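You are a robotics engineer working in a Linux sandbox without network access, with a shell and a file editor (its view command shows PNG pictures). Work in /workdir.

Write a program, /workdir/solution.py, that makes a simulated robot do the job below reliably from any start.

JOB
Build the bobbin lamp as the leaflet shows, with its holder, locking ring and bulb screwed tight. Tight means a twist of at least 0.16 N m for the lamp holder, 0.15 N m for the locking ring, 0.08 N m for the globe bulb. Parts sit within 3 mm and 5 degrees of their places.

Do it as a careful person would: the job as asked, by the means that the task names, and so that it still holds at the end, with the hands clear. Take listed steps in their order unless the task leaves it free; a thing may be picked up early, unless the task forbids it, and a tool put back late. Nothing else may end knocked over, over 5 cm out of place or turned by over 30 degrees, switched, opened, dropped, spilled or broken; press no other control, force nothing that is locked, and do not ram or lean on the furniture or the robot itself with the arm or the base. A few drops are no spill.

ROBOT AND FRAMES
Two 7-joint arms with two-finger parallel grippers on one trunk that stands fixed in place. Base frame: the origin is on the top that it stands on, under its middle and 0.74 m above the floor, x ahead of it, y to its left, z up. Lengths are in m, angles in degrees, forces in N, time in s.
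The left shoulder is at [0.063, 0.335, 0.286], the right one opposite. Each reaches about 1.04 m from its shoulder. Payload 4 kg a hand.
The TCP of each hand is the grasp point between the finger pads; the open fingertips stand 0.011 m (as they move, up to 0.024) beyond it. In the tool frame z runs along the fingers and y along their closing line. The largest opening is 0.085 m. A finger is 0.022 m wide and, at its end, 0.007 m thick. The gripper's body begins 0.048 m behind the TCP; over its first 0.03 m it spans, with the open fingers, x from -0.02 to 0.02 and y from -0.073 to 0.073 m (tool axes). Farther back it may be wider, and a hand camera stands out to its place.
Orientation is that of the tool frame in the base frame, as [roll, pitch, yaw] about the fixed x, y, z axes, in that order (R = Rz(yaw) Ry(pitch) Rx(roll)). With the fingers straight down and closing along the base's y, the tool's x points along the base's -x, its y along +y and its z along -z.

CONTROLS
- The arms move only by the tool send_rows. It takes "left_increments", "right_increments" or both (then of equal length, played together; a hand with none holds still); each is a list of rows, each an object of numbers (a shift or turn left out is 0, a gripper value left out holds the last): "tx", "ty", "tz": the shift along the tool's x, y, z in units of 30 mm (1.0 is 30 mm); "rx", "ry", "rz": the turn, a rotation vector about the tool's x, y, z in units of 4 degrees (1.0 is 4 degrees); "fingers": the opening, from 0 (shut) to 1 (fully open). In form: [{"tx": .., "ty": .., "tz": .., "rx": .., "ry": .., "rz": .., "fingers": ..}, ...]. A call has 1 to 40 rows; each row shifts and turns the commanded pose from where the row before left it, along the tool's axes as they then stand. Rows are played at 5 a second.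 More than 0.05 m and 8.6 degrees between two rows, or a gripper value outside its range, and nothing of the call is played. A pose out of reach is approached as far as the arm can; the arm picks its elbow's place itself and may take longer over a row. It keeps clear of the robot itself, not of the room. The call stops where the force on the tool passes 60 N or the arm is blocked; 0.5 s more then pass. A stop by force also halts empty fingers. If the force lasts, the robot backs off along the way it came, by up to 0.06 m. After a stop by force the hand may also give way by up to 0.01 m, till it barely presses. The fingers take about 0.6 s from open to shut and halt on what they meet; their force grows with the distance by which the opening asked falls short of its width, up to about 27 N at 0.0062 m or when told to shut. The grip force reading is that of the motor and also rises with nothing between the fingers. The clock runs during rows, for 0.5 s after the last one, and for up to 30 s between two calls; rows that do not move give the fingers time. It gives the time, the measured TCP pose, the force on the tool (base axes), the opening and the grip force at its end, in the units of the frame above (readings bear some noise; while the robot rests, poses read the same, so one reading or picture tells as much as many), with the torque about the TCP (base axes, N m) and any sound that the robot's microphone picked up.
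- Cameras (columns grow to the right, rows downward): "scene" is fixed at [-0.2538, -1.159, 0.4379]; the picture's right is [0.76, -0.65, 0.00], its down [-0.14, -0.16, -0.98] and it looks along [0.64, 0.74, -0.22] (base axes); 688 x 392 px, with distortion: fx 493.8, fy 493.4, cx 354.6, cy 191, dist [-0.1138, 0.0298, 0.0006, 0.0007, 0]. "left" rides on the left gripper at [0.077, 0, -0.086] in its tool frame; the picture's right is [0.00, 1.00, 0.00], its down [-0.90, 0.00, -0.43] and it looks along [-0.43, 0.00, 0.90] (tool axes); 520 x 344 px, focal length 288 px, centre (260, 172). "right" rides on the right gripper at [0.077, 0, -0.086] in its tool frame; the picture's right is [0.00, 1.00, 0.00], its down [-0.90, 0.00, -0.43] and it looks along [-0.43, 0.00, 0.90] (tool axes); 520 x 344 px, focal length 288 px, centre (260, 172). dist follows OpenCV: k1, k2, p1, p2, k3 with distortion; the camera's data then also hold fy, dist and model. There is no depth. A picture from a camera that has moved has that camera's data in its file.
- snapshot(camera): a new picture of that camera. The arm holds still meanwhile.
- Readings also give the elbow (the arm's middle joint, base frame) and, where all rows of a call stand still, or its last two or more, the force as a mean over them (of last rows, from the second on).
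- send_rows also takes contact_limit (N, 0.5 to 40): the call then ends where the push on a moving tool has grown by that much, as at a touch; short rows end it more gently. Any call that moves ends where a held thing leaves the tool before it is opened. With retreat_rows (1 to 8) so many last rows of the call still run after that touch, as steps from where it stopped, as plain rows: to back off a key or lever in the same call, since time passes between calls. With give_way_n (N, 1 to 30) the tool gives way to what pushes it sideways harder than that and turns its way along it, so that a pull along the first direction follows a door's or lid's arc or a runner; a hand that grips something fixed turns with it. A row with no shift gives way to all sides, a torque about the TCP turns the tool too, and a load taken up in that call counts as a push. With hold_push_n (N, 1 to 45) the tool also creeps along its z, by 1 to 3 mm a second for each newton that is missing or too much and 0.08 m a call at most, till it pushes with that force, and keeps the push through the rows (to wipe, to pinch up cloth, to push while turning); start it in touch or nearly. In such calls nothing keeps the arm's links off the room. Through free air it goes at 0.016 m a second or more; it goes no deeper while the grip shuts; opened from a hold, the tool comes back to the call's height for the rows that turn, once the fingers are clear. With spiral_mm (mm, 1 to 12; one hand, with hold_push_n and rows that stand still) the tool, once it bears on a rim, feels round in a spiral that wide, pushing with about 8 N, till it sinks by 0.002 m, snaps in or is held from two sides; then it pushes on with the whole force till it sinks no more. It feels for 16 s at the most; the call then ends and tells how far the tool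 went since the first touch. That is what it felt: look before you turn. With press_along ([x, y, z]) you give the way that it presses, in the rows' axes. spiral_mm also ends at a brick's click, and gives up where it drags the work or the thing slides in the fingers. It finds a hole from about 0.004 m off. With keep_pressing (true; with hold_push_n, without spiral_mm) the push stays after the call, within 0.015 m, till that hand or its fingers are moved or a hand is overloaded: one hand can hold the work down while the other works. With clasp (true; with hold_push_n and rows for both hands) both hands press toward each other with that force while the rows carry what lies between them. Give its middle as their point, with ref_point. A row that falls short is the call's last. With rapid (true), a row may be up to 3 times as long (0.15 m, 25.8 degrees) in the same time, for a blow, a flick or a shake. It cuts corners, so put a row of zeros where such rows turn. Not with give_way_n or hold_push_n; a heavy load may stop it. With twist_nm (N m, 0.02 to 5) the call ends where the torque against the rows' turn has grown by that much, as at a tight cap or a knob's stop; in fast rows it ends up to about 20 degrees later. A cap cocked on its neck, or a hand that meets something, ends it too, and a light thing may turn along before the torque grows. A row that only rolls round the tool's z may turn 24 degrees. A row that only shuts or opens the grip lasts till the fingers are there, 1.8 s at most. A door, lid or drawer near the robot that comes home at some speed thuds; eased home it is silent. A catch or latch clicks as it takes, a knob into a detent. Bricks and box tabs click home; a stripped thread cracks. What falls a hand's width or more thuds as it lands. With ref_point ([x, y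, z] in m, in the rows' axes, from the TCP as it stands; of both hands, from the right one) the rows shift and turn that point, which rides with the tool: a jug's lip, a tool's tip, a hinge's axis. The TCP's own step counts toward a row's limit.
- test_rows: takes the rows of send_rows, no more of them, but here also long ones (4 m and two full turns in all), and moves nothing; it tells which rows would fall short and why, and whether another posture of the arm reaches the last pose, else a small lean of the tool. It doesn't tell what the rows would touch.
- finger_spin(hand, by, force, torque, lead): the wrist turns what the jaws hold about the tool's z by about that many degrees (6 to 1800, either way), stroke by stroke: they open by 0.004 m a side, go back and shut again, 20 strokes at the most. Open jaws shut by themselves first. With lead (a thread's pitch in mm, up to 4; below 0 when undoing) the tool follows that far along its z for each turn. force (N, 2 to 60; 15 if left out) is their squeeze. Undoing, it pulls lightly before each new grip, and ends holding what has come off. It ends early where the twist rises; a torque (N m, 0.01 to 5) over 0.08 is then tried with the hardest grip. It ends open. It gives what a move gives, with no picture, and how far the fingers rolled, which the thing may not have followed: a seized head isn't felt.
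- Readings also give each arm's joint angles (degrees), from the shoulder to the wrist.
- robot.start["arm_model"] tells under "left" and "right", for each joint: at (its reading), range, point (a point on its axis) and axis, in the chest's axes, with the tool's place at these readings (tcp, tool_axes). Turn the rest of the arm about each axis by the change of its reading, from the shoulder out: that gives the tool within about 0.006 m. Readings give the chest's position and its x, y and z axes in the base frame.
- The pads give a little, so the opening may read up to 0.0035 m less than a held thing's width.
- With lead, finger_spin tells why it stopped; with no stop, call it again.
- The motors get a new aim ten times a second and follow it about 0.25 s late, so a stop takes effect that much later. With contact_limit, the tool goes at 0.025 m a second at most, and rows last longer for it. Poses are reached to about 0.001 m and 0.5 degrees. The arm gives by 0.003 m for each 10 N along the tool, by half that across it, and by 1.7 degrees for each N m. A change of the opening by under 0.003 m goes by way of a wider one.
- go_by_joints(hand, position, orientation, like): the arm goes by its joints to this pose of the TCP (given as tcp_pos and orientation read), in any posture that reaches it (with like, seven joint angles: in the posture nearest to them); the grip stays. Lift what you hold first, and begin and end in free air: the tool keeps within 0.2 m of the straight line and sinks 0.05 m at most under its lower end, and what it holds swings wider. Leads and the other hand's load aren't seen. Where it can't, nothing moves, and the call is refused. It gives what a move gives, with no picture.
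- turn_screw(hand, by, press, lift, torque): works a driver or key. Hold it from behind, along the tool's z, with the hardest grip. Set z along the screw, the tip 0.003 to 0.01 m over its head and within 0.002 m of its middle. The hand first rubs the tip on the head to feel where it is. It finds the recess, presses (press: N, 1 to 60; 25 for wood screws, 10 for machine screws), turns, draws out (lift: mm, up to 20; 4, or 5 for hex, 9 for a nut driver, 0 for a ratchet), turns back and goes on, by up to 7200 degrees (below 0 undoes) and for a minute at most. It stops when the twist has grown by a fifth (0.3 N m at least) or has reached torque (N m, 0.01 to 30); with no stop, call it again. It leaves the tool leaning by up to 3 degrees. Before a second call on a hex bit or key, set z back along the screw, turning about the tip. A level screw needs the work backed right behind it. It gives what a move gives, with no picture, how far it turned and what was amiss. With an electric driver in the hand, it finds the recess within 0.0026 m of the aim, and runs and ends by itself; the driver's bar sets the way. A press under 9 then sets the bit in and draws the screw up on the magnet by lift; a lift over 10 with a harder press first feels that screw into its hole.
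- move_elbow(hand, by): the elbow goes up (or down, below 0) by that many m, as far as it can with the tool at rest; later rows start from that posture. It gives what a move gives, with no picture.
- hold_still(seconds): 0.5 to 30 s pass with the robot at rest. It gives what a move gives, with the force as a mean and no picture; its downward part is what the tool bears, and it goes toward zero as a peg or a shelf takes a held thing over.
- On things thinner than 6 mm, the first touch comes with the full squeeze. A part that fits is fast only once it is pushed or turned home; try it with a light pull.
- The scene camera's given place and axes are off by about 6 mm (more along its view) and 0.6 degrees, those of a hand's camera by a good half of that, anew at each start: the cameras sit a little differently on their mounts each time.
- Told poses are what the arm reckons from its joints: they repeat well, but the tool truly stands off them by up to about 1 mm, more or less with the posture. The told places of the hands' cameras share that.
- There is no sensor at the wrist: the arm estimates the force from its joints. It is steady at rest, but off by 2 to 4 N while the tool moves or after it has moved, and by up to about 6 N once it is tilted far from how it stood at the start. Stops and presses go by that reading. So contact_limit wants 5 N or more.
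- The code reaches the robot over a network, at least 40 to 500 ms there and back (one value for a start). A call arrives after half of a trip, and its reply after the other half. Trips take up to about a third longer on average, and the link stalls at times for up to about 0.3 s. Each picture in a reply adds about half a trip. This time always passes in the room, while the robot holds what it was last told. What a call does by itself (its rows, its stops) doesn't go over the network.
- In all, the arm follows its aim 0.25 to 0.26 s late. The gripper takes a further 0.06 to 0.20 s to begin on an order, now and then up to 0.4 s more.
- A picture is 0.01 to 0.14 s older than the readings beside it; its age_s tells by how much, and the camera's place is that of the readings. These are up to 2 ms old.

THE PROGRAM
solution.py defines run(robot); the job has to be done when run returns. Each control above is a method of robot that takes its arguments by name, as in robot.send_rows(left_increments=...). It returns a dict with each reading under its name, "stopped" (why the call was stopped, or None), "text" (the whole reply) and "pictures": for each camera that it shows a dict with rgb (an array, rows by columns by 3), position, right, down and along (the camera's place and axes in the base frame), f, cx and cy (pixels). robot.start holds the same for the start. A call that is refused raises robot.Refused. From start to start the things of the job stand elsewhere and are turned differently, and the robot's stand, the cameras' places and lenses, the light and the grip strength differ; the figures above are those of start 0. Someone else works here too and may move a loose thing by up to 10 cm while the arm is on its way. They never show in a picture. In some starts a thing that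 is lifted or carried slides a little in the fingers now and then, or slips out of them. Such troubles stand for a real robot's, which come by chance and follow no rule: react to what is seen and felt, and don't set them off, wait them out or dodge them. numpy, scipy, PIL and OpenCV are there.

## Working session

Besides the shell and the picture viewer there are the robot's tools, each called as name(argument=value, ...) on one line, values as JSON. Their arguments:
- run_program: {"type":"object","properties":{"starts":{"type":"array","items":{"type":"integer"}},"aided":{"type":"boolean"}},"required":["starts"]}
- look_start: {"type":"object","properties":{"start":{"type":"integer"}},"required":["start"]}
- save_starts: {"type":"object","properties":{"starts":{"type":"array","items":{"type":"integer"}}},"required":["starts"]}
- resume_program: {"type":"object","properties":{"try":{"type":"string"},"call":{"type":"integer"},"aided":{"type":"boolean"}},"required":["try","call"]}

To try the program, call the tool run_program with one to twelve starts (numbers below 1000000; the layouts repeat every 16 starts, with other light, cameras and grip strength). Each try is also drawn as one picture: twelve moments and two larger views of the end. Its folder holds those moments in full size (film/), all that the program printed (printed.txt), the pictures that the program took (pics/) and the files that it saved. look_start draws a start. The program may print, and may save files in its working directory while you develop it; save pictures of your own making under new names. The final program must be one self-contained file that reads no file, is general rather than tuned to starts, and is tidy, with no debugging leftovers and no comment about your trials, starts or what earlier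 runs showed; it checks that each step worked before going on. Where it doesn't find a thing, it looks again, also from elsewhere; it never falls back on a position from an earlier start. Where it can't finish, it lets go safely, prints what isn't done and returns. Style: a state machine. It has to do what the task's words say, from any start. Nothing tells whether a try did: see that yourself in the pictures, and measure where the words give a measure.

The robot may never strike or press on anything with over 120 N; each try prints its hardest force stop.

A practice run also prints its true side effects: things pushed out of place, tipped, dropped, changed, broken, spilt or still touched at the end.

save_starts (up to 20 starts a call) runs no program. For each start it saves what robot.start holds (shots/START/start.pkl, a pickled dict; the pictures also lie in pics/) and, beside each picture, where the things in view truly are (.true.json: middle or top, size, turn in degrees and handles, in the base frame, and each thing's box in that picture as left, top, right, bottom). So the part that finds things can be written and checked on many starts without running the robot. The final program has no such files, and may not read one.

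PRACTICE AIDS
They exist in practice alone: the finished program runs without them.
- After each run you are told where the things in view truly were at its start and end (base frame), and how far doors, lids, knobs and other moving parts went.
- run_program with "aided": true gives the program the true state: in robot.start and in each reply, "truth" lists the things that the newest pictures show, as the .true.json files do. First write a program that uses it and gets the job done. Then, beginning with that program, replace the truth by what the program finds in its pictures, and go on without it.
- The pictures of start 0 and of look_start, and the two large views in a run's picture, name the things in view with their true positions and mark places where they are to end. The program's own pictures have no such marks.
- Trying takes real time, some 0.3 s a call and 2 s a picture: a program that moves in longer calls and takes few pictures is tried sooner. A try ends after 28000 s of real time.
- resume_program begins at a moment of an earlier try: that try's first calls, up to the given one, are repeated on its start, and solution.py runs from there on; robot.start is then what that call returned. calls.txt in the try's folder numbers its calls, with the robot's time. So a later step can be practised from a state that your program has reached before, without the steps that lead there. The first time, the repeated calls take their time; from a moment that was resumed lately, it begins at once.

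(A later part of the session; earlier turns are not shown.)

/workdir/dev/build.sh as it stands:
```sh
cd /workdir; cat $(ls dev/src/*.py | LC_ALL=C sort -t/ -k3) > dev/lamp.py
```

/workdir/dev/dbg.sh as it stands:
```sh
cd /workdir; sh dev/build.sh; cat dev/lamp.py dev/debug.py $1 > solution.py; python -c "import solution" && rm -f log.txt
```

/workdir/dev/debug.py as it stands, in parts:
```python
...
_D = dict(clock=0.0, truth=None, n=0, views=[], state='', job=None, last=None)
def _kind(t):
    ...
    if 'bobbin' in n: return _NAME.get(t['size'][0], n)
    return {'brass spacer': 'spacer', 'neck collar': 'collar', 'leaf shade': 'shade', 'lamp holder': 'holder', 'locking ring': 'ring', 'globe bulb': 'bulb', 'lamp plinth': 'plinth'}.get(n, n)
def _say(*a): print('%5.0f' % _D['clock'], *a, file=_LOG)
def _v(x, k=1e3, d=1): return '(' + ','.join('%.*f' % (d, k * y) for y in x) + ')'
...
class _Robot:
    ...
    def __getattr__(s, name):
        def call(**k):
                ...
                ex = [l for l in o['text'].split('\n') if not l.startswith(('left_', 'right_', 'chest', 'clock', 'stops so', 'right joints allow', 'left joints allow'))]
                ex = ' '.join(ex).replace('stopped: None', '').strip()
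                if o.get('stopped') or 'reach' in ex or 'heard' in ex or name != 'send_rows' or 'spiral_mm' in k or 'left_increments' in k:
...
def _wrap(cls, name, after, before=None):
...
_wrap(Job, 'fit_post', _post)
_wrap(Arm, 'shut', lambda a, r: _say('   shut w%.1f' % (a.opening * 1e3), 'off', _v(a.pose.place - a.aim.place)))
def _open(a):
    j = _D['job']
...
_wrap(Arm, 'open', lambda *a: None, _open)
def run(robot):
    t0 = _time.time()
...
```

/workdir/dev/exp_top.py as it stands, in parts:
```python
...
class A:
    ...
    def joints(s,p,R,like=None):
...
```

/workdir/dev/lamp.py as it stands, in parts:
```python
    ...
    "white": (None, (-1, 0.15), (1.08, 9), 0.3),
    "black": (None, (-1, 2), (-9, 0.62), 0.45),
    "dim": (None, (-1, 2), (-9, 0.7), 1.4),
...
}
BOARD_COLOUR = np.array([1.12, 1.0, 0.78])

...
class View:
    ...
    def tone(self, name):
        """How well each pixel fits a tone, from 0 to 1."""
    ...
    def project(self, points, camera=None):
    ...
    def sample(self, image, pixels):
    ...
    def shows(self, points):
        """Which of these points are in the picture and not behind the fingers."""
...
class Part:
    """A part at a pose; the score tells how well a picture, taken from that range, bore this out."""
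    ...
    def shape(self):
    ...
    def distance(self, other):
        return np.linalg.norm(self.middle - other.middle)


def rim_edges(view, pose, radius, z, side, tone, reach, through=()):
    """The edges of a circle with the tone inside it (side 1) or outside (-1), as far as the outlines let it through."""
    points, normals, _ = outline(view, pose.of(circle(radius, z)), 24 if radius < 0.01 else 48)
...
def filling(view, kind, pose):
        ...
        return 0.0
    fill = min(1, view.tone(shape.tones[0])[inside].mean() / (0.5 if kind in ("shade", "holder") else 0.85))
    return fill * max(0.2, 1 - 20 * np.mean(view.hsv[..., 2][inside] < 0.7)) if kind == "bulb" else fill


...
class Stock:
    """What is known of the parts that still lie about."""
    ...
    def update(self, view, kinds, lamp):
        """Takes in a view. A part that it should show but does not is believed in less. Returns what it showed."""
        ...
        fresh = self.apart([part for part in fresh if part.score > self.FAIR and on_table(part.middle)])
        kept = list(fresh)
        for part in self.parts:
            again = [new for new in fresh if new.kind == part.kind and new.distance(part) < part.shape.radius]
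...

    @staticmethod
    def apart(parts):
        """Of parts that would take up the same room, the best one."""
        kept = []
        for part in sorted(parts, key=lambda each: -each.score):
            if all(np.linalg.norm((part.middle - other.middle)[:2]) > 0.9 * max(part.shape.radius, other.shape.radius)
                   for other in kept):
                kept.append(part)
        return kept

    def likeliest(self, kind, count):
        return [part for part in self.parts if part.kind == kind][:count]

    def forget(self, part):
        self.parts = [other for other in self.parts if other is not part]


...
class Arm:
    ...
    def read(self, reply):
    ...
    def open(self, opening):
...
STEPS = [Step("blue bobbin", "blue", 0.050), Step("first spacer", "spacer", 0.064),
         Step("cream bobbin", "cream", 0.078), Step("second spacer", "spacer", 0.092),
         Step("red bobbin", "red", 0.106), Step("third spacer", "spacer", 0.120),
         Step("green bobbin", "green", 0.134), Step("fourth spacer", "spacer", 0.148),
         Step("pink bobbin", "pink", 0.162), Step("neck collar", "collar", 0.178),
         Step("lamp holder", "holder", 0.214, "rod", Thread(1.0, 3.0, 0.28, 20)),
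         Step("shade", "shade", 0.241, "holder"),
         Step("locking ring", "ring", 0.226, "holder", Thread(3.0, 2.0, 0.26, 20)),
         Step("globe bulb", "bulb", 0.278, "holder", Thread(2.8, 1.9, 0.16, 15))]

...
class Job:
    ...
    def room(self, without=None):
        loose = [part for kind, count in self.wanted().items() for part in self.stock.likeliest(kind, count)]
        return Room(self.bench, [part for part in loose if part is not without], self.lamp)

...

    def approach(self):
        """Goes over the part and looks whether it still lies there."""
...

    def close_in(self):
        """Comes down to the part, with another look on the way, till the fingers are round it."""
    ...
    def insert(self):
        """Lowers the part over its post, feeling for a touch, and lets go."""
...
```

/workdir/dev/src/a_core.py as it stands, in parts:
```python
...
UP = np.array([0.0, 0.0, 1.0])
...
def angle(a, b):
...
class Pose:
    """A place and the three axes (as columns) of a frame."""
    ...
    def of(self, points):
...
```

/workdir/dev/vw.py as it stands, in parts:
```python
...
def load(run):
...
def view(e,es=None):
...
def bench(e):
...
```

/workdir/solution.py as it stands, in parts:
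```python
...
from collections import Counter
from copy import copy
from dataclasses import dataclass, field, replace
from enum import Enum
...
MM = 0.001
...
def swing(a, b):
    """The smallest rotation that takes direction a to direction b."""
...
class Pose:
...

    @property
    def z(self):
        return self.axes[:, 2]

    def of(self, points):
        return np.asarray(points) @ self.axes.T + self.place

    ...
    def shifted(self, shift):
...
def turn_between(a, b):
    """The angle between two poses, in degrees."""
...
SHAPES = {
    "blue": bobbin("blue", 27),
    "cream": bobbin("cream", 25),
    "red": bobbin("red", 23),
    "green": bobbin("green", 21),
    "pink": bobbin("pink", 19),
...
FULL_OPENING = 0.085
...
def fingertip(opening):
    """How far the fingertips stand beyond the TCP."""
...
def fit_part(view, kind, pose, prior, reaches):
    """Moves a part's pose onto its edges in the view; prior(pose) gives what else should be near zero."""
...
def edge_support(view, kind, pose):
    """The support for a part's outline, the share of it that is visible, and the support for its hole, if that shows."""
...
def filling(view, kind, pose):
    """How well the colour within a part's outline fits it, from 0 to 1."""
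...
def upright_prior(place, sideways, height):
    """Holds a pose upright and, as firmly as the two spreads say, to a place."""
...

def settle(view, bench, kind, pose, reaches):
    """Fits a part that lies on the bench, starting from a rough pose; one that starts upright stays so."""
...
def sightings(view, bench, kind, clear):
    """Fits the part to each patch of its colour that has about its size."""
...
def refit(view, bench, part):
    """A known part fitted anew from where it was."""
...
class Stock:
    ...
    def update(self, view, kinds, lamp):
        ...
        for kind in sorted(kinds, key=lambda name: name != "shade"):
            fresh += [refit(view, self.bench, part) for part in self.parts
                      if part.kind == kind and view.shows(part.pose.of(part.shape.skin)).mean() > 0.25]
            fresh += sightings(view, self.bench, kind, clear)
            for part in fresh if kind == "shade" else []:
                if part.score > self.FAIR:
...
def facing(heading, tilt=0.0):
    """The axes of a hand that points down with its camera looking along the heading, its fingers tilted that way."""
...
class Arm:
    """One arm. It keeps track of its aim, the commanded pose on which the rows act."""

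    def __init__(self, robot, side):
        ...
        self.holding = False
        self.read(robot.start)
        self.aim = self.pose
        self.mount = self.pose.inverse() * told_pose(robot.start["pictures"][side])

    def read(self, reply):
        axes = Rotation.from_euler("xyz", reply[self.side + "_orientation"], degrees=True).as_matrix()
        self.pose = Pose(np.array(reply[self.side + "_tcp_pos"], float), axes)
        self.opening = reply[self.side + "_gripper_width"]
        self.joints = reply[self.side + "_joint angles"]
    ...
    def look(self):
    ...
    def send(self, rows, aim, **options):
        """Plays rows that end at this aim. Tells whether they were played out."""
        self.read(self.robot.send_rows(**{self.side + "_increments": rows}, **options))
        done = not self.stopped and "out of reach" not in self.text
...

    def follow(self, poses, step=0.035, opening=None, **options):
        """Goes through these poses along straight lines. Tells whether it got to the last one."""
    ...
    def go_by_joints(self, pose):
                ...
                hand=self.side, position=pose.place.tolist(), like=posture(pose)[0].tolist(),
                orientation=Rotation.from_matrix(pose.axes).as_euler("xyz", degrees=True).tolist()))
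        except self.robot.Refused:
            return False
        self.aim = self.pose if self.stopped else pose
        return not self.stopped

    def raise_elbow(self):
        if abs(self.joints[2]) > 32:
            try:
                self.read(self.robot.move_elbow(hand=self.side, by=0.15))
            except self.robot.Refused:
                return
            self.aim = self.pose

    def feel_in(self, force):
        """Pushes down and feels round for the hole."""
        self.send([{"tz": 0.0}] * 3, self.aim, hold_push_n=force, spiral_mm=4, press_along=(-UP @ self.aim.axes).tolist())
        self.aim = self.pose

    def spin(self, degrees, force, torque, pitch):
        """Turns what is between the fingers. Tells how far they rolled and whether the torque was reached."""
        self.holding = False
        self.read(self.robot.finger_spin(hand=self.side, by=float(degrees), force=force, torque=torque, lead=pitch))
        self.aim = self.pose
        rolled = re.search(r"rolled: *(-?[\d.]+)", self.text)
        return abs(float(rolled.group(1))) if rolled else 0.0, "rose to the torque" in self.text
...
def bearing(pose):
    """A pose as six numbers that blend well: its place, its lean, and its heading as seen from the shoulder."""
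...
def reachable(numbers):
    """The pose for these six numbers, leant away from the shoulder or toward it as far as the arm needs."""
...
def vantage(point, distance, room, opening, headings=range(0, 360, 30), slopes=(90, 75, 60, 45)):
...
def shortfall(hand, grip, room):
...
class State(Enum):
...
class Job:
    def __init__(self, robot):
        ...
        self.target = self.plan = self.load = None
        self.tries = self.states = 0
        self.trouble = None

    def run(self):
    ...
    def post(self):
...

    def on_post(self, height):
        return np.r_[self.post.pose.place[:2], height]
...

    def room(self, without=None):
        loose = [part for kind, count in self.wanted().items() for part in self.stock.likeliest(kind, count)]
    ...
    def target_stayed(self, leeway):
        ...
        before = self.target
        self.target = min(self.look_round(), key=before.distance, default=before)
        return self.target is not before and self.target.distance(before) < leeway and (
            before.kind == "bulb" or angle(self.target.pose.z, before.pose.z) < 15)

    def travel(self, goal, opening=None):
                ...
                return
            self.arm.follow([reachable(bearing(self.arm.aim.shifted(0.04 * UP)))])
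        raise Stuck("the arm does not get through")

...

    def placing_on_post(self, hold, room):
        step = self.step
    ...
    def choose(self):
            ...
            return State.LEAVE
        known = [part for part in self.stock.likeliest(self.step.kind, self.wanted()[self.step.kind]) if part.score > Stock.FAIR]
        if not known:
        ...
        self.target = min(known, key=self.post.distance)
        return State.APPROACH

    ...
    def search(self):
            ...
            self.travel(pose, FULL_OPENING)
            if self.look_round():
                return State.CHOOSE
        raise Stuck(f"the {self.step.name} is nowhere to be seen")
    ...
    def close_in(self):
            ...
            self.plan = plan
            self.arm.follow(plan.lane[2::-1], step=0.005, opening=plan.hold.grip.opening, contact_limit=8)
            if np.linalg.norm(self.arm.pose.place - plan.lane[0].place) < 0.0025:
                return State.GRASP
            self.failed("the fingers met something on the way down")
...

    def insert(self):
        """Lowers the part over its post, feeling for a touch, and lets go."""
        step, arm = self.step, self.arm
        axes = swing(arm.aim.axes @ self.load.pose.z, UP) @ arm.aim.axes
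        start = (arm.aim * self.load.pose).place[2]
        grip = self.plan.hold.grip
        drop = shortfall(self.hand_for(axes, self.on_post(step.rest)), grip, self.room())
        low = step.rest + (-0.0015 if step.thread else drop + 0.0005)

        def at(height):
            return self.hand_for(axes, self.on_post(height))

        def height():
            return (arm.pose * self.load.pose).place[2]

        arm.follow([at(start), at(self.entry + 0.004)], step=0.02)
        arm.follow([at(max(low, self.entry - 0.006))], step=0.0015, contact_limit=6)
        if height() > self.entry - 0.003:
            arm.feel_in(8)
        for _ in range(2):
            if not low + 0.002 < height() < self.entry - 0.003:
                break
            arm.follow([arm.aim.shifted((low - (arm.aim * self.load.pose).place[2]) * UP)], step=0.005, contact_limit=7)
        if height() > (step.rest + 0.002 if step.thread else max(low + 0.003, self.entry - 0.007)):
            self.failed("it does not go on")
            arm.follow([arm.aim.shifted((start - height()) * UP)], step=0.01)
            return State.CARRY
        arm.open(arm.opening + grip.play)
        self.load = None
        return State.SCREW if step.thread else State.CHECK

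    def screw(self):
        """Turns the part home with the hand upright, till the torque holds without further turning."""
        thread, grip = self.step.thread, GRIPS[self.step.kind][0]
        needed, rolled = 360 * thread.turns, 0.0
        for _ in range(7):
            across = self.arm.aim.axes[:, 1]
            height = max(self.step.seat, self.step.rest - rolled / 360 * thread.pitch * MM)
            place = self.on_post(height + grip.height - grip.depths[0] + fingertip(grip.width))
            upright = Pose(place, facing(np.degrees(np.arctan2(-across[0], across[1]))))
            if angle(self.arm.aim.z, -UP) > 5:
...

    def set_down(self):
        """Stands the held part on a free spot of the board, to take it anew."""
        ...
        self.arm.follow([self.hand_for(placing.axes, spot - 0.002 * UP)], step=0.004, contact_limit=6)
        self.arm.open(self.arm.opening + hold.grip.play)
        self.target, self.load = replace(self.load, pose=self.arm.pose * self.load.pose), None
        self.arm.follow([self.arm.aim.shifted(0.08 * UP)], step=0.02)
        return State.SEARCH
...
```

```bash
cd /workdir && cat dev/mont.py; ls -l --time-style=full-iso pics/a.png; find / -name a.png -mmin -30 2>/dev/null
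```

```text
import cv2,glob,sys,numpy as np
def mont(ims,n,sc=1,out='pics/a.png'):
    ims=[cv2.resize(i,None,fx=sc,fy=sc,interpolation=cv2.INTER_CUBIC if sc>1 else cv2.INTER_AREA) for i in ims]
    H=max(i.shape[0] for i in ims);W=max(i.shape[1] for i in ims)
    ims=[cv2.copyMakeBorder(i,0,H-i.shape[0],0,W-i.shape[1],0) for i in ims]
    while len(ims)%n: ims.append(np.zeros_like(ims[0]))
    cv2.imwrite(out,np.vstack([np.hstack(ims[k:k+n]) for k in range(0,len(ims),n)]))
if __name__=='__main__':
    ims=[]
    for f in sys.argv[3:]:
        im=cv2.imread(f);cv2.putText(im,f.split('/')[-1][:-4],(3,14),0,0.45,(255,0,255),1);ims.append(im)
    mont(ims,int(sys.argv[1]),float(sys.argv[2]))
-rw-r--r-- 1 agent agent 2691556 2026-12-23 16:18:20.161836608 +0000 pics/a.png
```

```bash
cd /workdir && sed -i "s#out='pics/a.png'#out='/workdir/pics/a.png'#" dev/mont.py && SC=3 W=320 N=4 python dev/vw.py 021:16/254,256,259,261,263 021:22/194 021:17/295,299 && echo ok
```

```text
ok
```

View /workdir/pics/a.png

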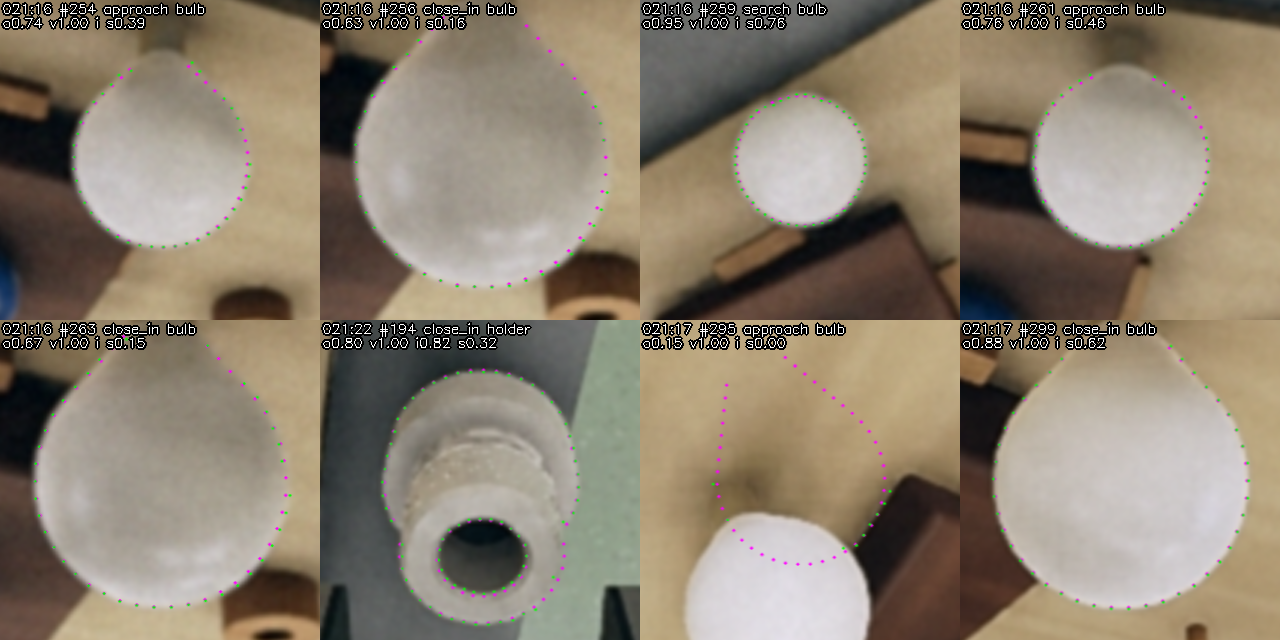

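```bash
cd /workdir && cat > dev/ed.py <<'EOF'
def sub(name, old, new, count=1):
    import glob
    p=glob.glob('/workdir/dev/src/%s*.py'%name)[0]; s=open(p).read()
    assert s.count(old)>=1, 'not found: '+old[:60]
    assert count!=1 or s.count(old)==1, 'many: '+old[:60]
    open(p,'w').write(s.replace(old,new))
def between(name, first, after, new):
    import glob
    p=glob.glob('/workdir/dev/src/%s*.py'%name)[0]; s=open(p).read()
    i=s.index(first); j=s.index(after,i+1) if after else len(s)
    open(p,'w').write(s[:i]+new+s[j:])
EOF
cat > dev/t9.py <<'EOF'
# replays the stock over the views of runs and lists where it is wrong
from vw import *
NAME={0.052:'blue',0.048:'cream',0.044:'red',0.041:'green',0.037:'pink'}
def kind(t):
    n=t['name']
    if 'bobbin' in n: return NAME.get(t['size'][0],n)
    return {'brass spacer':'spacer','neck collar':'collar','leaf shade':'shade','lamp holder':'holder','locking ring':'ring','globe bulb':'bulb'}.get(n,n)
def one(run):
    es=load(run);first=next(e for e in es if e['bench']);S=Stock(bench(first));known=[];last=None;out=[];low=[]
    for e in es:
        for t in e['truth'] or []:
            known=[k for k in known if kind(k)!=kind(t) or (kind(t)=='spacer' and np.linalg.norm(np.array(k['centre'])-t['centre'])>.01)]+[t]
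        if e['state']=='grasp' and e['target']: S.parts=[p for p in S.parts if np.linalg.norm(p.pose.place-e['target'][1])>.01]
        if e['state'] not in ('survey','approach','close_in','search'): continue
        v=view(e,[first]);lamp=[Part(k,Pose(p)) for k,p in (e['lamp'] or first['lamp'])]
        want=Counter(s.kind for s in STEPS[len(lamp)-1:]);seen=S.update(v,want,lamp)
        if e['state'] in ('approach','close_in'):
            sc=max([p.score for p in seen if p.kind==e['kind']],default=0)
            if sc<.5: low.append('#%d %s %.2f'%(e['n'],e['kind'],sc))
        if e['state']=='survey' and es[es.index(e)+1]['state']=='survey' if 0 else e['state']=='survey': continue
        bad=[]
        for k,c in want.items():
            ps=S.likeliest(k,c)
            if len(ps)<c: bad.append(k+' missing')
            for p in ps:
                c0=p.pose.of([0,0,-.015 if k=='bulb' else 0]);ts=[t for t in known if kind(t)==k]
                if not ts: continue
                t=min(ts,key=lambda t:np.linalg.norm(c0-t['centre']));d=np.linalg.norm(c0-t['centre'])
                if d>.006 or abs(angle(p.pose.z,UP)-t['tilt'])>15: bad.append('%s off %.0f tilt %.0f/%d'%(k,round(d*200)*5,round(angle(p.pose.z,UP),-1),t['tilt']))
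        if bad!=last and (bad or last): out.append('#%d %s'%(e['n'],', '.join(bad) or 'ok'))
        last=bad
    return '%s | %s | low: %s'%(run,' ; '.join(out),', '.join(low[:12]))
if __name__=='__main__':
    from multiprocessing import Pool
    for l in Pool(2).imap(one,sys.argv[1:]): print(l)
EOF
time python dev/t9.py 021:16 021:17 021:19 021:22
```

```text
021:16 |  | low: #56 cream 0.44, #177 collar 0.48, #254 bulb 0.39, #256 bulb 0.00, #261 bulb 0.46, #263 bulb 0.00, #268 bulb 0.47, #270 bulb 0.00, #275 bulb 0.46, #277 bulb 0.00, #282 bulb 0.47, #284 bulb 0.00
021:17 | #259 bulb off 40 tilt 70/0 ; #295 ok | low: #55 cream 0.48
021:19 |  | low: #55 cream 0.43
021:22 | #55 pink off 5 tilt 20/0 ; #70 ok ; #158 collar off 5 tilt 30/0 ; #173 ok ; #194 holder off 115 tilt 70/0 ; #198 ok ; #200 holder off 115 tilt 70/0 ; #204 ok ; #206 holder off 115 tilt 70/0 ; #210 ok ; #212 holder off 115 tilt 80/0 ; #216 ok ; #218 holder off 115 tilt 70/0 ; #222 ok ; #224 holder off 115 tilt 70/0 ; #228 ok ; #230 holder off 115 tilt 70/0 ; #234 ok ; #236 holder off 115 tilt 70/0 ; #240 ok | low: #194 holder 0.32, #200 holder 0.30, #206 holder 0.31, #212 holder 0.30, #218 holder 0.33, #224 holder 0.30, #230 holder 0.30, #236 holder 0.31, #242 holder 0.00
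real	0m46.035s
user	1m24.316s
sys	0m0.256s
```

```bash
cd /workdir && cat > /tmp/e1.py <<'EOF'
import sys; sys.path.insert(0,'/workdir/dev')
from ed import *
sub('c_view','''    "black": (None''','''    "pale": (None, (-1, 0.23), (0.72, 9), 0.2),
    "black": (None''')
sub('c_view','''            if hue:
''','''            if name in ("white", "cream"):
                fit = np.maximum(fit, IN_SHADOW * self.tone("pale"))
            if hue:
''')
sub('c_view','''BOARD_COLOUR =''','''IN_SHADOW = 0.48  # how well a pale grey passes for white
BOARD_COLOUR =''')
sub('f_parts','''(0.5 if kind in ("shade", "holder") else 0.85))''','''{"shade": 0.5, "holder": 0.5, "bulb": 0.65, "cream": 0.65}.get(kind, 0.85))''')
sub('f_parts','''        return np.linalg.norm(self.middle - other.middle)
''','''        return np.linalg.norm(self.middle - other.middle)

    def same(self, other):
        return other is not None and self.kind == other.kind and self.distance(other) < self.shape.radius
''')
between('f_parts','        kept = list(fresh)\n','    @staticmethod','''        kept = []
        for part in self.parts:
            again = next(filter(part.same, fresh), None)
            if not again:
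                plain = view.shows(part.pose.of(part.shape.skin)).mean() > 0.7
                hidden = view.sample(clear, view.project([part.middle]))[0] < 0.5 and part.kind != "shade"
                kept.append(replace(part, score=part.score * (0.4 if plain and not hidden else 1)))
            elif again.score / again.range < 0.75 * part.score / part.range and again.range > 0.3:
                fresh = [part if each is again else each for each in fresh]
        self.parts = self.apart([part for part in fresh + kept if part.score > self.FAINT])
        return [part for part in self.parts if any(map(part.same, fresh))]

''')
sub('f_parts','if other is not part]','if not other.same(part)]')
sub('i_job','if part is not without]','if not part.same(without)]')
EOF
python /tmp/e1.py; sh dev/build.sh; time python dev/t9.py 021:16 021:17 021:19 021:22; python dev/t4.py | cut -c1-250 | tail -12; SC=1 W=0 N=3 python dev/vw.py 021:17/259 021:22/194,55
```

```text
021:16 | #298 bulb off 20 tilt 70/0 ; #301 ok | low: #56 cream 0.44, #177 collar 0.48, #256 bulb 0.42, #263 bulb 0.41, #270 bulb 0.43, #277 bulb 0.45, #284 bulb 0.43, #291 bulb 0.41, #298 bulb 0.41, #305 bulb 0.41, #312 bulb 0.46
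021:17 |  | low: 
021:19 |  | low: 
021:22 | #55 pink off 5 tilt 20/0 ; #70 ok ; #158 collar off 5 tilt 30/0 ; #173 ok | low: 
017_start16 t 5.1 blu 0.77(-1,-1,-1|38/35) cre 0.73(-2,0,-0) red 0.81(-2,-1,-0) gre 0.76(-0,-1,-0) pin 0.59(-1,0,-0|53/53) spa 0.86(-1,-1,-0) spa 0.85(-1,-1,-0) spa 0.82(-1,-1,-0) spa 0.73(-1,-1,-0) col 0.75(-1,-2,-0) rin 0.79(-1,-1,-0) hol 0.76(-0,-
017_start17 t 4.5 blu 0.91(-2,-2,-0) cre 0.78(-1,-1,-0) red 0.76(0,-2,-1|34/33) gre 0.76(-1,-2,-0|40/39) pin 0.87(-1,-1,-0) spa 0.88(-1,-1,-0) spa 0.88(-1,-1,-0) spa 0.85(-1,-1,0) spa 0.73(-1,-1,-0) col 0.95(-2,-2,-0) rin 0.91(-1,-1,-0) hol 0.81(0,-2
017_start18 t 5.7 blu 0.81(-1,-1,-0) cre 0.53(-2,-2,-0) red 0.76(-0,-2,-0|32/27) gre 0.88(-1,-1,-0) pin 0.56(-2,-2,-0) spa 0.88(-0,-1,-0) spa 0.87(-0,-1,-0) spa 0.79(-1,-1,-0) spa 0.72(-1,-1,-0) col 0.58(-1,-1,-0) BAD:collar 0.13@0.61,-0.02|46 rin 0.
017_start19 t 4.7 blu 0.94(1,-0,-0) cre 0.61(-0,-0,-0) red 0.89(1,-1,-0) gre 0.90(1,-1,-0) pin 0.79(1,0,0) spa 0.92(1,-1,0) spa 0.86(1,-0,-0) spa 0.83(1,-0,-0) spa 0.70(1,-0,-0) col 0.68(1,-0,-0) rin 0.93(2,-1,-0) hol 0.78(1,-1,-0) bul 0.78(1,0,-0) s
017_start22 t 4.1 blu 0.94(1,-1,-0) cre 0.87(1,-1,-0) red 0.95(1,-1,-0) gre 0.94(1,-1,-0) pin 0.79(1,-1,-0) spa 0.89(1,-1,-0) spa 0.86(1,-1,-0) spa 0.84(1,-1,0) spa 0.57(1,-1,-0) col 0.88(1,-1,-0) rin 0.48(1,-1,-0|26/33) hol 0.76(1,-2,-0) bul 0.79(0,
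017_start23 t 5.0 blu 0.75(0,0,-1|33/31) cre 0.50(-1,-1,-1|33/33) red 0.74(0,-0,-0|38/36) gre 0.93(-0,1,-0) pin 0.56(-1,-0,-0) spa 0.89(0,0,0) spa 0.82(0,0,-0) spa 0.81(0,0,-0) spa 0.75(1,0,-0) col 0.64(0,1,-0) rin 0.68(1,1,0) hol 0.88(0,1,-0) bul 0.
017_start25 t 4.3 blu 0.95(-1,0,-0) cre 0.77(-2,2,0|30/31) red 0.98(-1,1,-0) gre 0.96(-2,1,-0) pin 0.59(-1,1,-0) spa 0.88(-1,1,0) spa 0.69(-2,1,-0) spa 0.67(-1,1,-0) spa 0.35(-1,-0,-0) col 0.95(-0,1,0) rin 0.97(-0,2,-0) hol 0.87(-1,1,-0) bul 0.79(-1,
017_start29 t 4.5 blu 0.78(-3,0,-2|31/30) cre 0.58(-2,1,-0) red 0.74(-1,-0,-1|36/33) gre 0.82(-1,1,-0) pin 0.61(-3,1,-0) spa 0.86(-1,0,-0) spa 0.83(-1,0,-0) spa 0.76(-1,0,-0) spa 0.72(-1,0,-0) col 0.81(-0,0,-0) rin 0.93(-1,1,-0) hol 0.75(-1,3,-0|104/
018_start34 t 5.2 blu 0.86(0,1,0) cre 0.58(-1,1,-0) red 0.75(1,2,-0|31/27) gre 0.94(1,1,-0) pin 0.62(0,0,-0) spa 0.92(1,1,-0) spa 0.82(1,1,-0) spa 0.75(0,1,-0) spa 0.69(1,1,-0) col 0.89(1,1,-0) rin 0.65(0,1,-1|30/31) hol 0.90(1,1,-0) bul 0.78(1,0,-0)
real	0m48.686s
user	1m27.103s
sys	0m0.240s
```

View /workdir/pics/a.png

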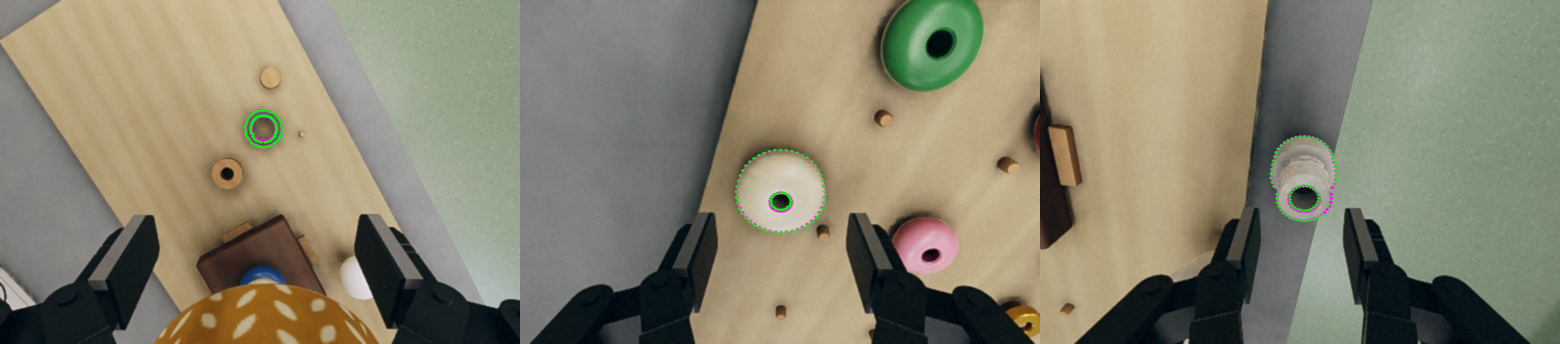

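```bash
cd /workdir && cat > /tmp/e2.py <<'EOF'
import sys; sys.path.insert(0,'/workdir/dev')
from ed import *
sub('f_parts','''    def same(self, other):''','''    def shown(self, view):
        """The share of it that is in the picture and not behind the fingers."""
        return view.shows(self.pose.of(self.shape.skin)).mean()

    def same(self, other):''')
between('f_parts','            fresh += [refit(view, self.bench, part) for part in self.parts','            for part in fresh if kind','''            fresh += [refit(view, self.bench, part) for part in self.parts if part.kind == kind and part.shown(view) > 0.25]
            half_hidden = [part for part in fresh if part.score > self.FAIR and part.shown(view) < 0.95]
            fresh += [new for new in sightings(view, self.bench, kind, clear) if not any(map(new.same, half_hidden))]
''')
sub('f_parts','''                plain = view.shows(part.pose.of(part.shape.skin)).mean() > 0.7
''','')
sub('f_parts','0.4 if plain and not hidden','0.4 if part.shown(view) > 0.7 and not hidden')

sub('g_arm','''"""One arm. It keeps track of its aim, the commanded pose on which the rows act."""''','''"""One arm. Its moves start from its aim: the place that it reads, with the axes that it was last told."""''')
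sub('g_arm','''        self.read(robot.start)
        self.aim = self.pose
''','''        self.read(robot.start)
''')
sub('g_arm','''    def read(self, reply):
''','''    def read(self, reply, told=None):
''')
sub('g_arm','''        self.opening = reply[''','''        self.aim = Pose(self.pose.place, told.axes) if told and turn_between(told, self.pose) < 1 else self.pose
        self.opening = reply[''')
between('g_arm','''        self.read(self.robot.send_rows(''','''    def follow(''','''        self.read(self.robot.send_rows(**{self.side + "_increments": rows}, **options), aim)
        if self.holding and ("left the tool" in self.text or self.opening < 0.0015):
            self.holding = False
            raise Slipped
        return not self.stopped and "out of reach" not in self.text

''')
sub('g_arm','''degrees=True).tolist()))
        except self.robot.Refused:
            return False
        self.aim = self.pose if self.stopped else pose
''','''degrees=True).tolist()), pose)
        except self.robot.Refused:
            return False
''')
between('g_arm','    def raise_elbow','    def feel_in','''    def raise_elbow(self):
        if abs(self.joints[2]) > 32:
            with suppress(self.robot.Refused):
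                self.read(self.robot.move_elbow(hand=self.side, by=0.15))

''')
sub('a_core','from copy import copy\n','from contextlib import suppress\nfrom copy import copy\n')
sub('g_arm','''press_along=(-UP @ self.aim.axes).tolist())
        self.aim = self.pose
''','''press_along=(-UP @ self.aim.axes).tolist())
''')
sub('g_arm','''self.send([{"tz": 0.0}] * 3, self.aim,''','''self.send([{"tz": 0.0}] * 3, None,''')
sub('g_arm','''lead=pitch))
        self.aim = self.pose
''','''lead=pitch))
''')

sub('i_job','''        self.tries = self.states = 0
''','''        self.tries = self.states = 0
        self.tight = False
''')
sub('i_job','''    def on_post(self, height):''','''    @property
    def held(self):
        """The held part's pose in the base frame."""
        return self.arm.pose * self.load.pose

    def on_post(self, height):''')
sub('i_job','''    def room(self, without=None):''','''    def candidates(self):
        """The loose parts for the step at hand; none unless those for the later steps are there as well."""
        count = self.wanted()[self.step.kind]
        known = [part for part in self.stock.likeliest(self.step.kind, count) if part.score > Stock.FAIR]
        return known if len(known) == count else []

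    def room(self, without=None):''')
between('i_job','        known = [part for part in self.stock.likeliest(self.step.kind, self.wanted()','        return State.APPROACH','''        if not self.candidates():
            return State.SEARCH
        self.target = min(self.candidates(), key=self.post.distance)
''')
sub('i_job','''            if self.look_round():
''','''            self.look_round()
            if self.candidates():
''')
sub('i_job','''    def placing_on_post(self''','''    def bring(self, *heights, **options):
        """Moves the held part along the axis of its post through these heights."""
        self.arm.follow([self.arm.aim.shifted(self.on_post(height) - self.held.place) for height in heights], **options)

    def let_go(self):
        """Opens the fingers. Returns the part as it was held."""
        part, self.load = replace(self.load, pose=self.held), None
        self.arm.open(self.plan.hold.grip.opening)
        return part

    def placing_on_post(self''')
between('i_job','    def insert(self):','    def set_down(self):','''    def insert(self):
        """Lowers the part over its post, feeling for a touch, and lets go once it is well on."""
        step, arm, entry = self.step, self.arm, self.entry
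        start = self.held.place[2]
        axes = swing(self.held.z, UP) @ arm.aim.axes
        drop = shortfall(self.hand_for(axes, self.on_post(step.rest)), self.plan.hold.grip, self.room())
        low = step.rest + (-0.001 if step.thread else drop + 0.0005)
        caught = max(entry - 0.007, low + 0.003)
        arm.follow([self.hand_for(axes, self.on_post(height)) for height in (start, entry + 0.009)], step=0.02)
        self.bring(entry + 0.003)
        self.bring(entry + 0.002, max(low, entry - 0.005), step=0.001, contact_limit=6)
        if self.held.place[2] > entry - 0.003:
            arm.feel_in(8)
        if step.kind == "shade":
            self.bring(entry - 0.011, step=0.002, contact_limit=6)
            self.fit_load(self.look())
        for _ in range(2):
            if low + 0.002 < self.held.place[2] < entry - 0.003:
                arm.follow([arm.aim.shifted((low - self.held.place[2]) * UP)], step=0.004, contact_limit=7)
        if self.held.place[2] > caught:
            self.failed("it does not go on")
            arm.follow([arm.aim.shifted((start + 0.01 - min(entry, self.held.place[2])) * UP)], step=0.01)
            return State.CARRY
        self.let_go()
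        return State.SCREW if step.thread else State.CHECK

    def screw(self):
        """Turns the part home with the hand upright, till the torque holds without further turning."""
        step, arm, thread, grip = self.step, self.arm, self.step.thread, GRIPS[self.step.kind][0]
        needed, rolled = 360 * thread.turns, 0.0

        def upright(height):
            across = arm.aim.axes[:, 1]
            place = self.on_post(height + grip.height - grip.depths[0] + fingertip(grip.width))
            return Pose(place, facing(np.degrees(np.arctan2(-across[0], across[1]))))

        if np.linalg.norm(arm.aim.place - upright(step.rest).place) > 0.04:
            self.travel(Pose(upright(step.rest + 0.08).place, OVERVIEW[0].axes), grip.opening)
        elif angle(arm.aim.z, -UP) > 5:
            arm.follow([arm.aim.shifted(-0.025 * arm.aim.z), upright(step.rest + 0.025)], step=0.01)
        for _ in range(6):
            height = max(step.seat, step.rest - rolled / 360 * thread.pitch * MM)
            arm.follow([upright(height)], step=0.005, opening=grip.opening)
            turned, resists = arm.spin(max(needed - rolled, 0) + 120, thread.force, thread.torque, thread.pitch)
            rolled += turned
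            self.tight = resists and turned < 15
            if self.tight:
                return State.CHECK
        self.failed("it does not get tight")
        return State.CHECK

    def check(self):
        """Draws the hand up and looks whether the part sits in its place."""
        step, arm = self.step, self.arm
        unscrewed = step.thread and not self.tight
        seat = Pose(self.on_post(step.rest if unscrewed else step.seat))
        top = max(self.lamp_top, seat.place[2] + SHAPES[step.kind].top)
        arm.follow([arm.aim.shifted(max(0.01, top + 0.045 - arm.aim.place[2]) * UP)], step=0.025)
        for headings in (None, (210, 180), (120, 150), (280, 250)):
            if headings:
                self.travel(vantage(seat.place, 0.24, self.room(), FULL_OPENING, headings, (65, 55)) or OVERVIEW[1], FULL_OPENING)
            if sits_at(self.look(), step.kind, seat):
                break
        else:
            self.failed("it does not sit in its place")
            self.target, self.tight = Part(step.kind, seat), False
            return State.SEARCH
        if unscrewed:
            return State.SCREW
        self.lamp.append(Part(step.kind, seat))
        self.todo.pop(0)
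        self.target, self.tight, self.tries, self.states = None, False, 0, 0
        return State.CHOOSE

''')
sub('f_parts','''def settle(view''','''def sits_at(view, kind, seat):
    """Whether the picture shows the part upright at this place."""
    pose = fit_part(view, kind, seat, upright_prior(seat.place, 0.002, 0.0005), (6, 4, 3, 2))
    outline_met = edge_support(view, kind, pose)[0]
    return np.linalg.norm(pose.place - seat.place) < 0.004 and outline_met > 0.45 and filling(view, kind, pose) > 0.2


def settle(view''')
sub('i_job','''        self.arm.open(self.arm.opening + hold.grip.play)
        self.target, self.load = replace(self.load, pose=self.arm.pose * self.load.pose), None
''','''        self.target = self.let_go()
''')
between('i_job','''        self.target, self.load = replace(self.load, pose=self.arm.pose * self.load.pose), None
        self.failed("it slipped''','''        self.arm.follow([reachable(bearing(self.arm.aim.shifted(0.04 * UP)))])
        return State.SEARCH''','''        self.target = self.let_go()
        self.failed("it slipped out of the fingers")
        if np.linalg.norm((self.target.middle - self.post.middle)[:2]) < 0.012:
            return State.CHECK
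''')
sub('i_job','''            self.arm.follow(plan.lane[2::-1], step=0.005, opening=plan.hold.grip.opening, contact_limit=8)
            if np.linalg.norm(self.arm.pose.place - plan.lane[0].place) < 0.0025:
''','''            self.arm.follow(plan.lane[2::-1], step=0.005, opening=plan.hold.grip.opening, contact_limit=8)
            if np.linalg.norm(self.arm.pose.place - plan.lane[0].place) < 0.003:
''')
EOF
python /tmp/e2.py && python - <<'EOF'
p='/workdir/dev/debug.py'
s=open(p).read()
s=s.replace("""_wrap(Arm, 'shut', lambda a, r: _say('   shut w%.1f' % (a.opening * 1e3), 'off', _v(a.pose.place - a.aim.place)))""","""_wrap(Arm, 'shut', lambda a, r: _say('   shut w%.1f' % (a.opening * 1e3), 'off', _v(a.pose.place - _D['job'].plan.lane[0].place)))
_wrap(Job, 'bring', lambda j, r, *h: _say('   #%d bring' % _D['n'], _v(j.held.place - j.on_post(h[-1])), 'to %.1f' % (h[-1] * 1e3), 'F', _v(_D['last']['right_contact_force'], 1)))
_s0 = sits_at
def sits_at(view, kind, seat):
    pose = fit_part(view, kind, seat, upright_prior(seat.place, 0.002, 0.0005), (6, 4, 3, 2)); r = _s0(view, kind, seat)
    _say('   #%d sits' % _D['n'], r, _v(pose.place - seat.place), 'o%.2f v%.2f' % edge_support(view, kind, pose)[:2], 'f%.2f' % filling(view, kind, pose))
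    return r""")
i=s.index("def _open(a):");j=s.index("def run(robot)")
s=s[:i]+"""_wrap(Job, 'let_go', lambda *a: None, lambda j: _say('   open at', _v(j.held.place - j.on_post(0)), 'F', _v(_D['last']['right_contact_force'], 1)))
"""+s[j:]
s=s.replace("ex = ' '.join(ex).replace('stopped: None', '').strip()","ex = ' '.join(ex).replace('stopped: None', '').replace(' (right hand)', '').replace('the force on the tool changed by as much as was asked', 'TOUCH').strip(); ex = re.sub('; the commanded pose.*', '', ex)")
open(p,'w').write(s)
EOF
sh dev/dbg.sh && python dev/t9.py 021:16 021:17 021:22 && grep -n "def screw" -A3 solution.py | head -3
```

```text
021:16 | #298 bulb off 20 tilt 70/0 ; #301 ok | low: #56 cream 0.44, #177 collar 0.48, #256 bulb 0.42, #263 bulb 0.41, #270 bulb 0.43, #277 bulb 0.45, #284 bulb 0.43, #291 bulb 0.41, #298 bulb 0.41, #305 bulb 0.41, #312 bulb 0.46
021:17 |  | low: 
021:22 |  | low: 
1588:    def screw(self):
1589-        """Turns the part home with the hand upright, till the torque holds without further turning."""
1590-        step, arm, thread, grip = self.step, self.arm, self.step.thread, GRIPS[self.step.kind][0]
```

```bash
cd /workdir && cat > /tmp/e3.py <<'EOF'
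import sys; sys.path.insert(0,'/workdir/dev')
from ed import *
between('f_parts','            half_hidden = [part','            for part in fresh if kind','''            standing = [part for part in fresh if part.score > self.FAIR]
            for new in sightings(view, self.bench, kind, clear):
                if all(part.shown(view) > 0.95 and new.score > 1.15 * part.score for part in filter(new.same, standing)):
                    fresh.append(new)
''')
sub('f_parts','standing = [part for part in fresh','borne_out = [part for part in fresh')
sub('f_parts','filter(new.same, standing)','filter(new.same, borne_out)')
sub('f_parts','self.kind == other.kind and self.distance(other) < self.shape.radius','self.kind == other.kind and self.spacing(other) < self.shape.radius')
sub('f_parts','''    def shown(self, view):''','''    def spacing(self, other):
        """The distance as seen from above."""
        return np.linalg.norm((self.middle - other.middle)[:2])

    def shown(self, view):''')
between('f_parts','            if all(np.linalg.norm((part.middle - other.middle)[:2])','                kept.append(part)\n        return kept','''            if all(part.spacing(other) > 0.9 * max(part.shape.radius, other.shape.radius) for other in kept):
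''')
sub('i_job','np.linalg.norm((self.target.middle - self.post.middle)[:2]) < 0.012','self.target.spacing(self.post) < 0.012')
between('i_job','''            self.tight = resists and turned < 15''','''        self.failed("it does not get tight")''','''            if resists and turned < 15:
                self.tight = rolled > 0.6 * needed
                if not self.tight:
                    self.failed("it jams before it is home")
                    arm.spin(-rolled - 90, thread.force, 2 * thread.torque, -thread.pitch)
                    arm.open(grip.opening)
                return State.CHECK
''')
EOF
python /tmp/e3.py && sh dev/dbg.sh && python dev/t9.py 021:16 021:17 021:22
```

```text
021:16 |  | low: #56 cream 0.44, #177 collar 0.48, #256 bulb 0.41, #263 bulb 0.40, #270 bulb 0.43, #277 bulb 0.45, #284 bulb 0.44, #291 bulb 0.41, #298 bulb 0.39, #305 bulb 0.41, #312 bulb 0.45
021:17 |  | low: 
021:22 |  | low: 
```

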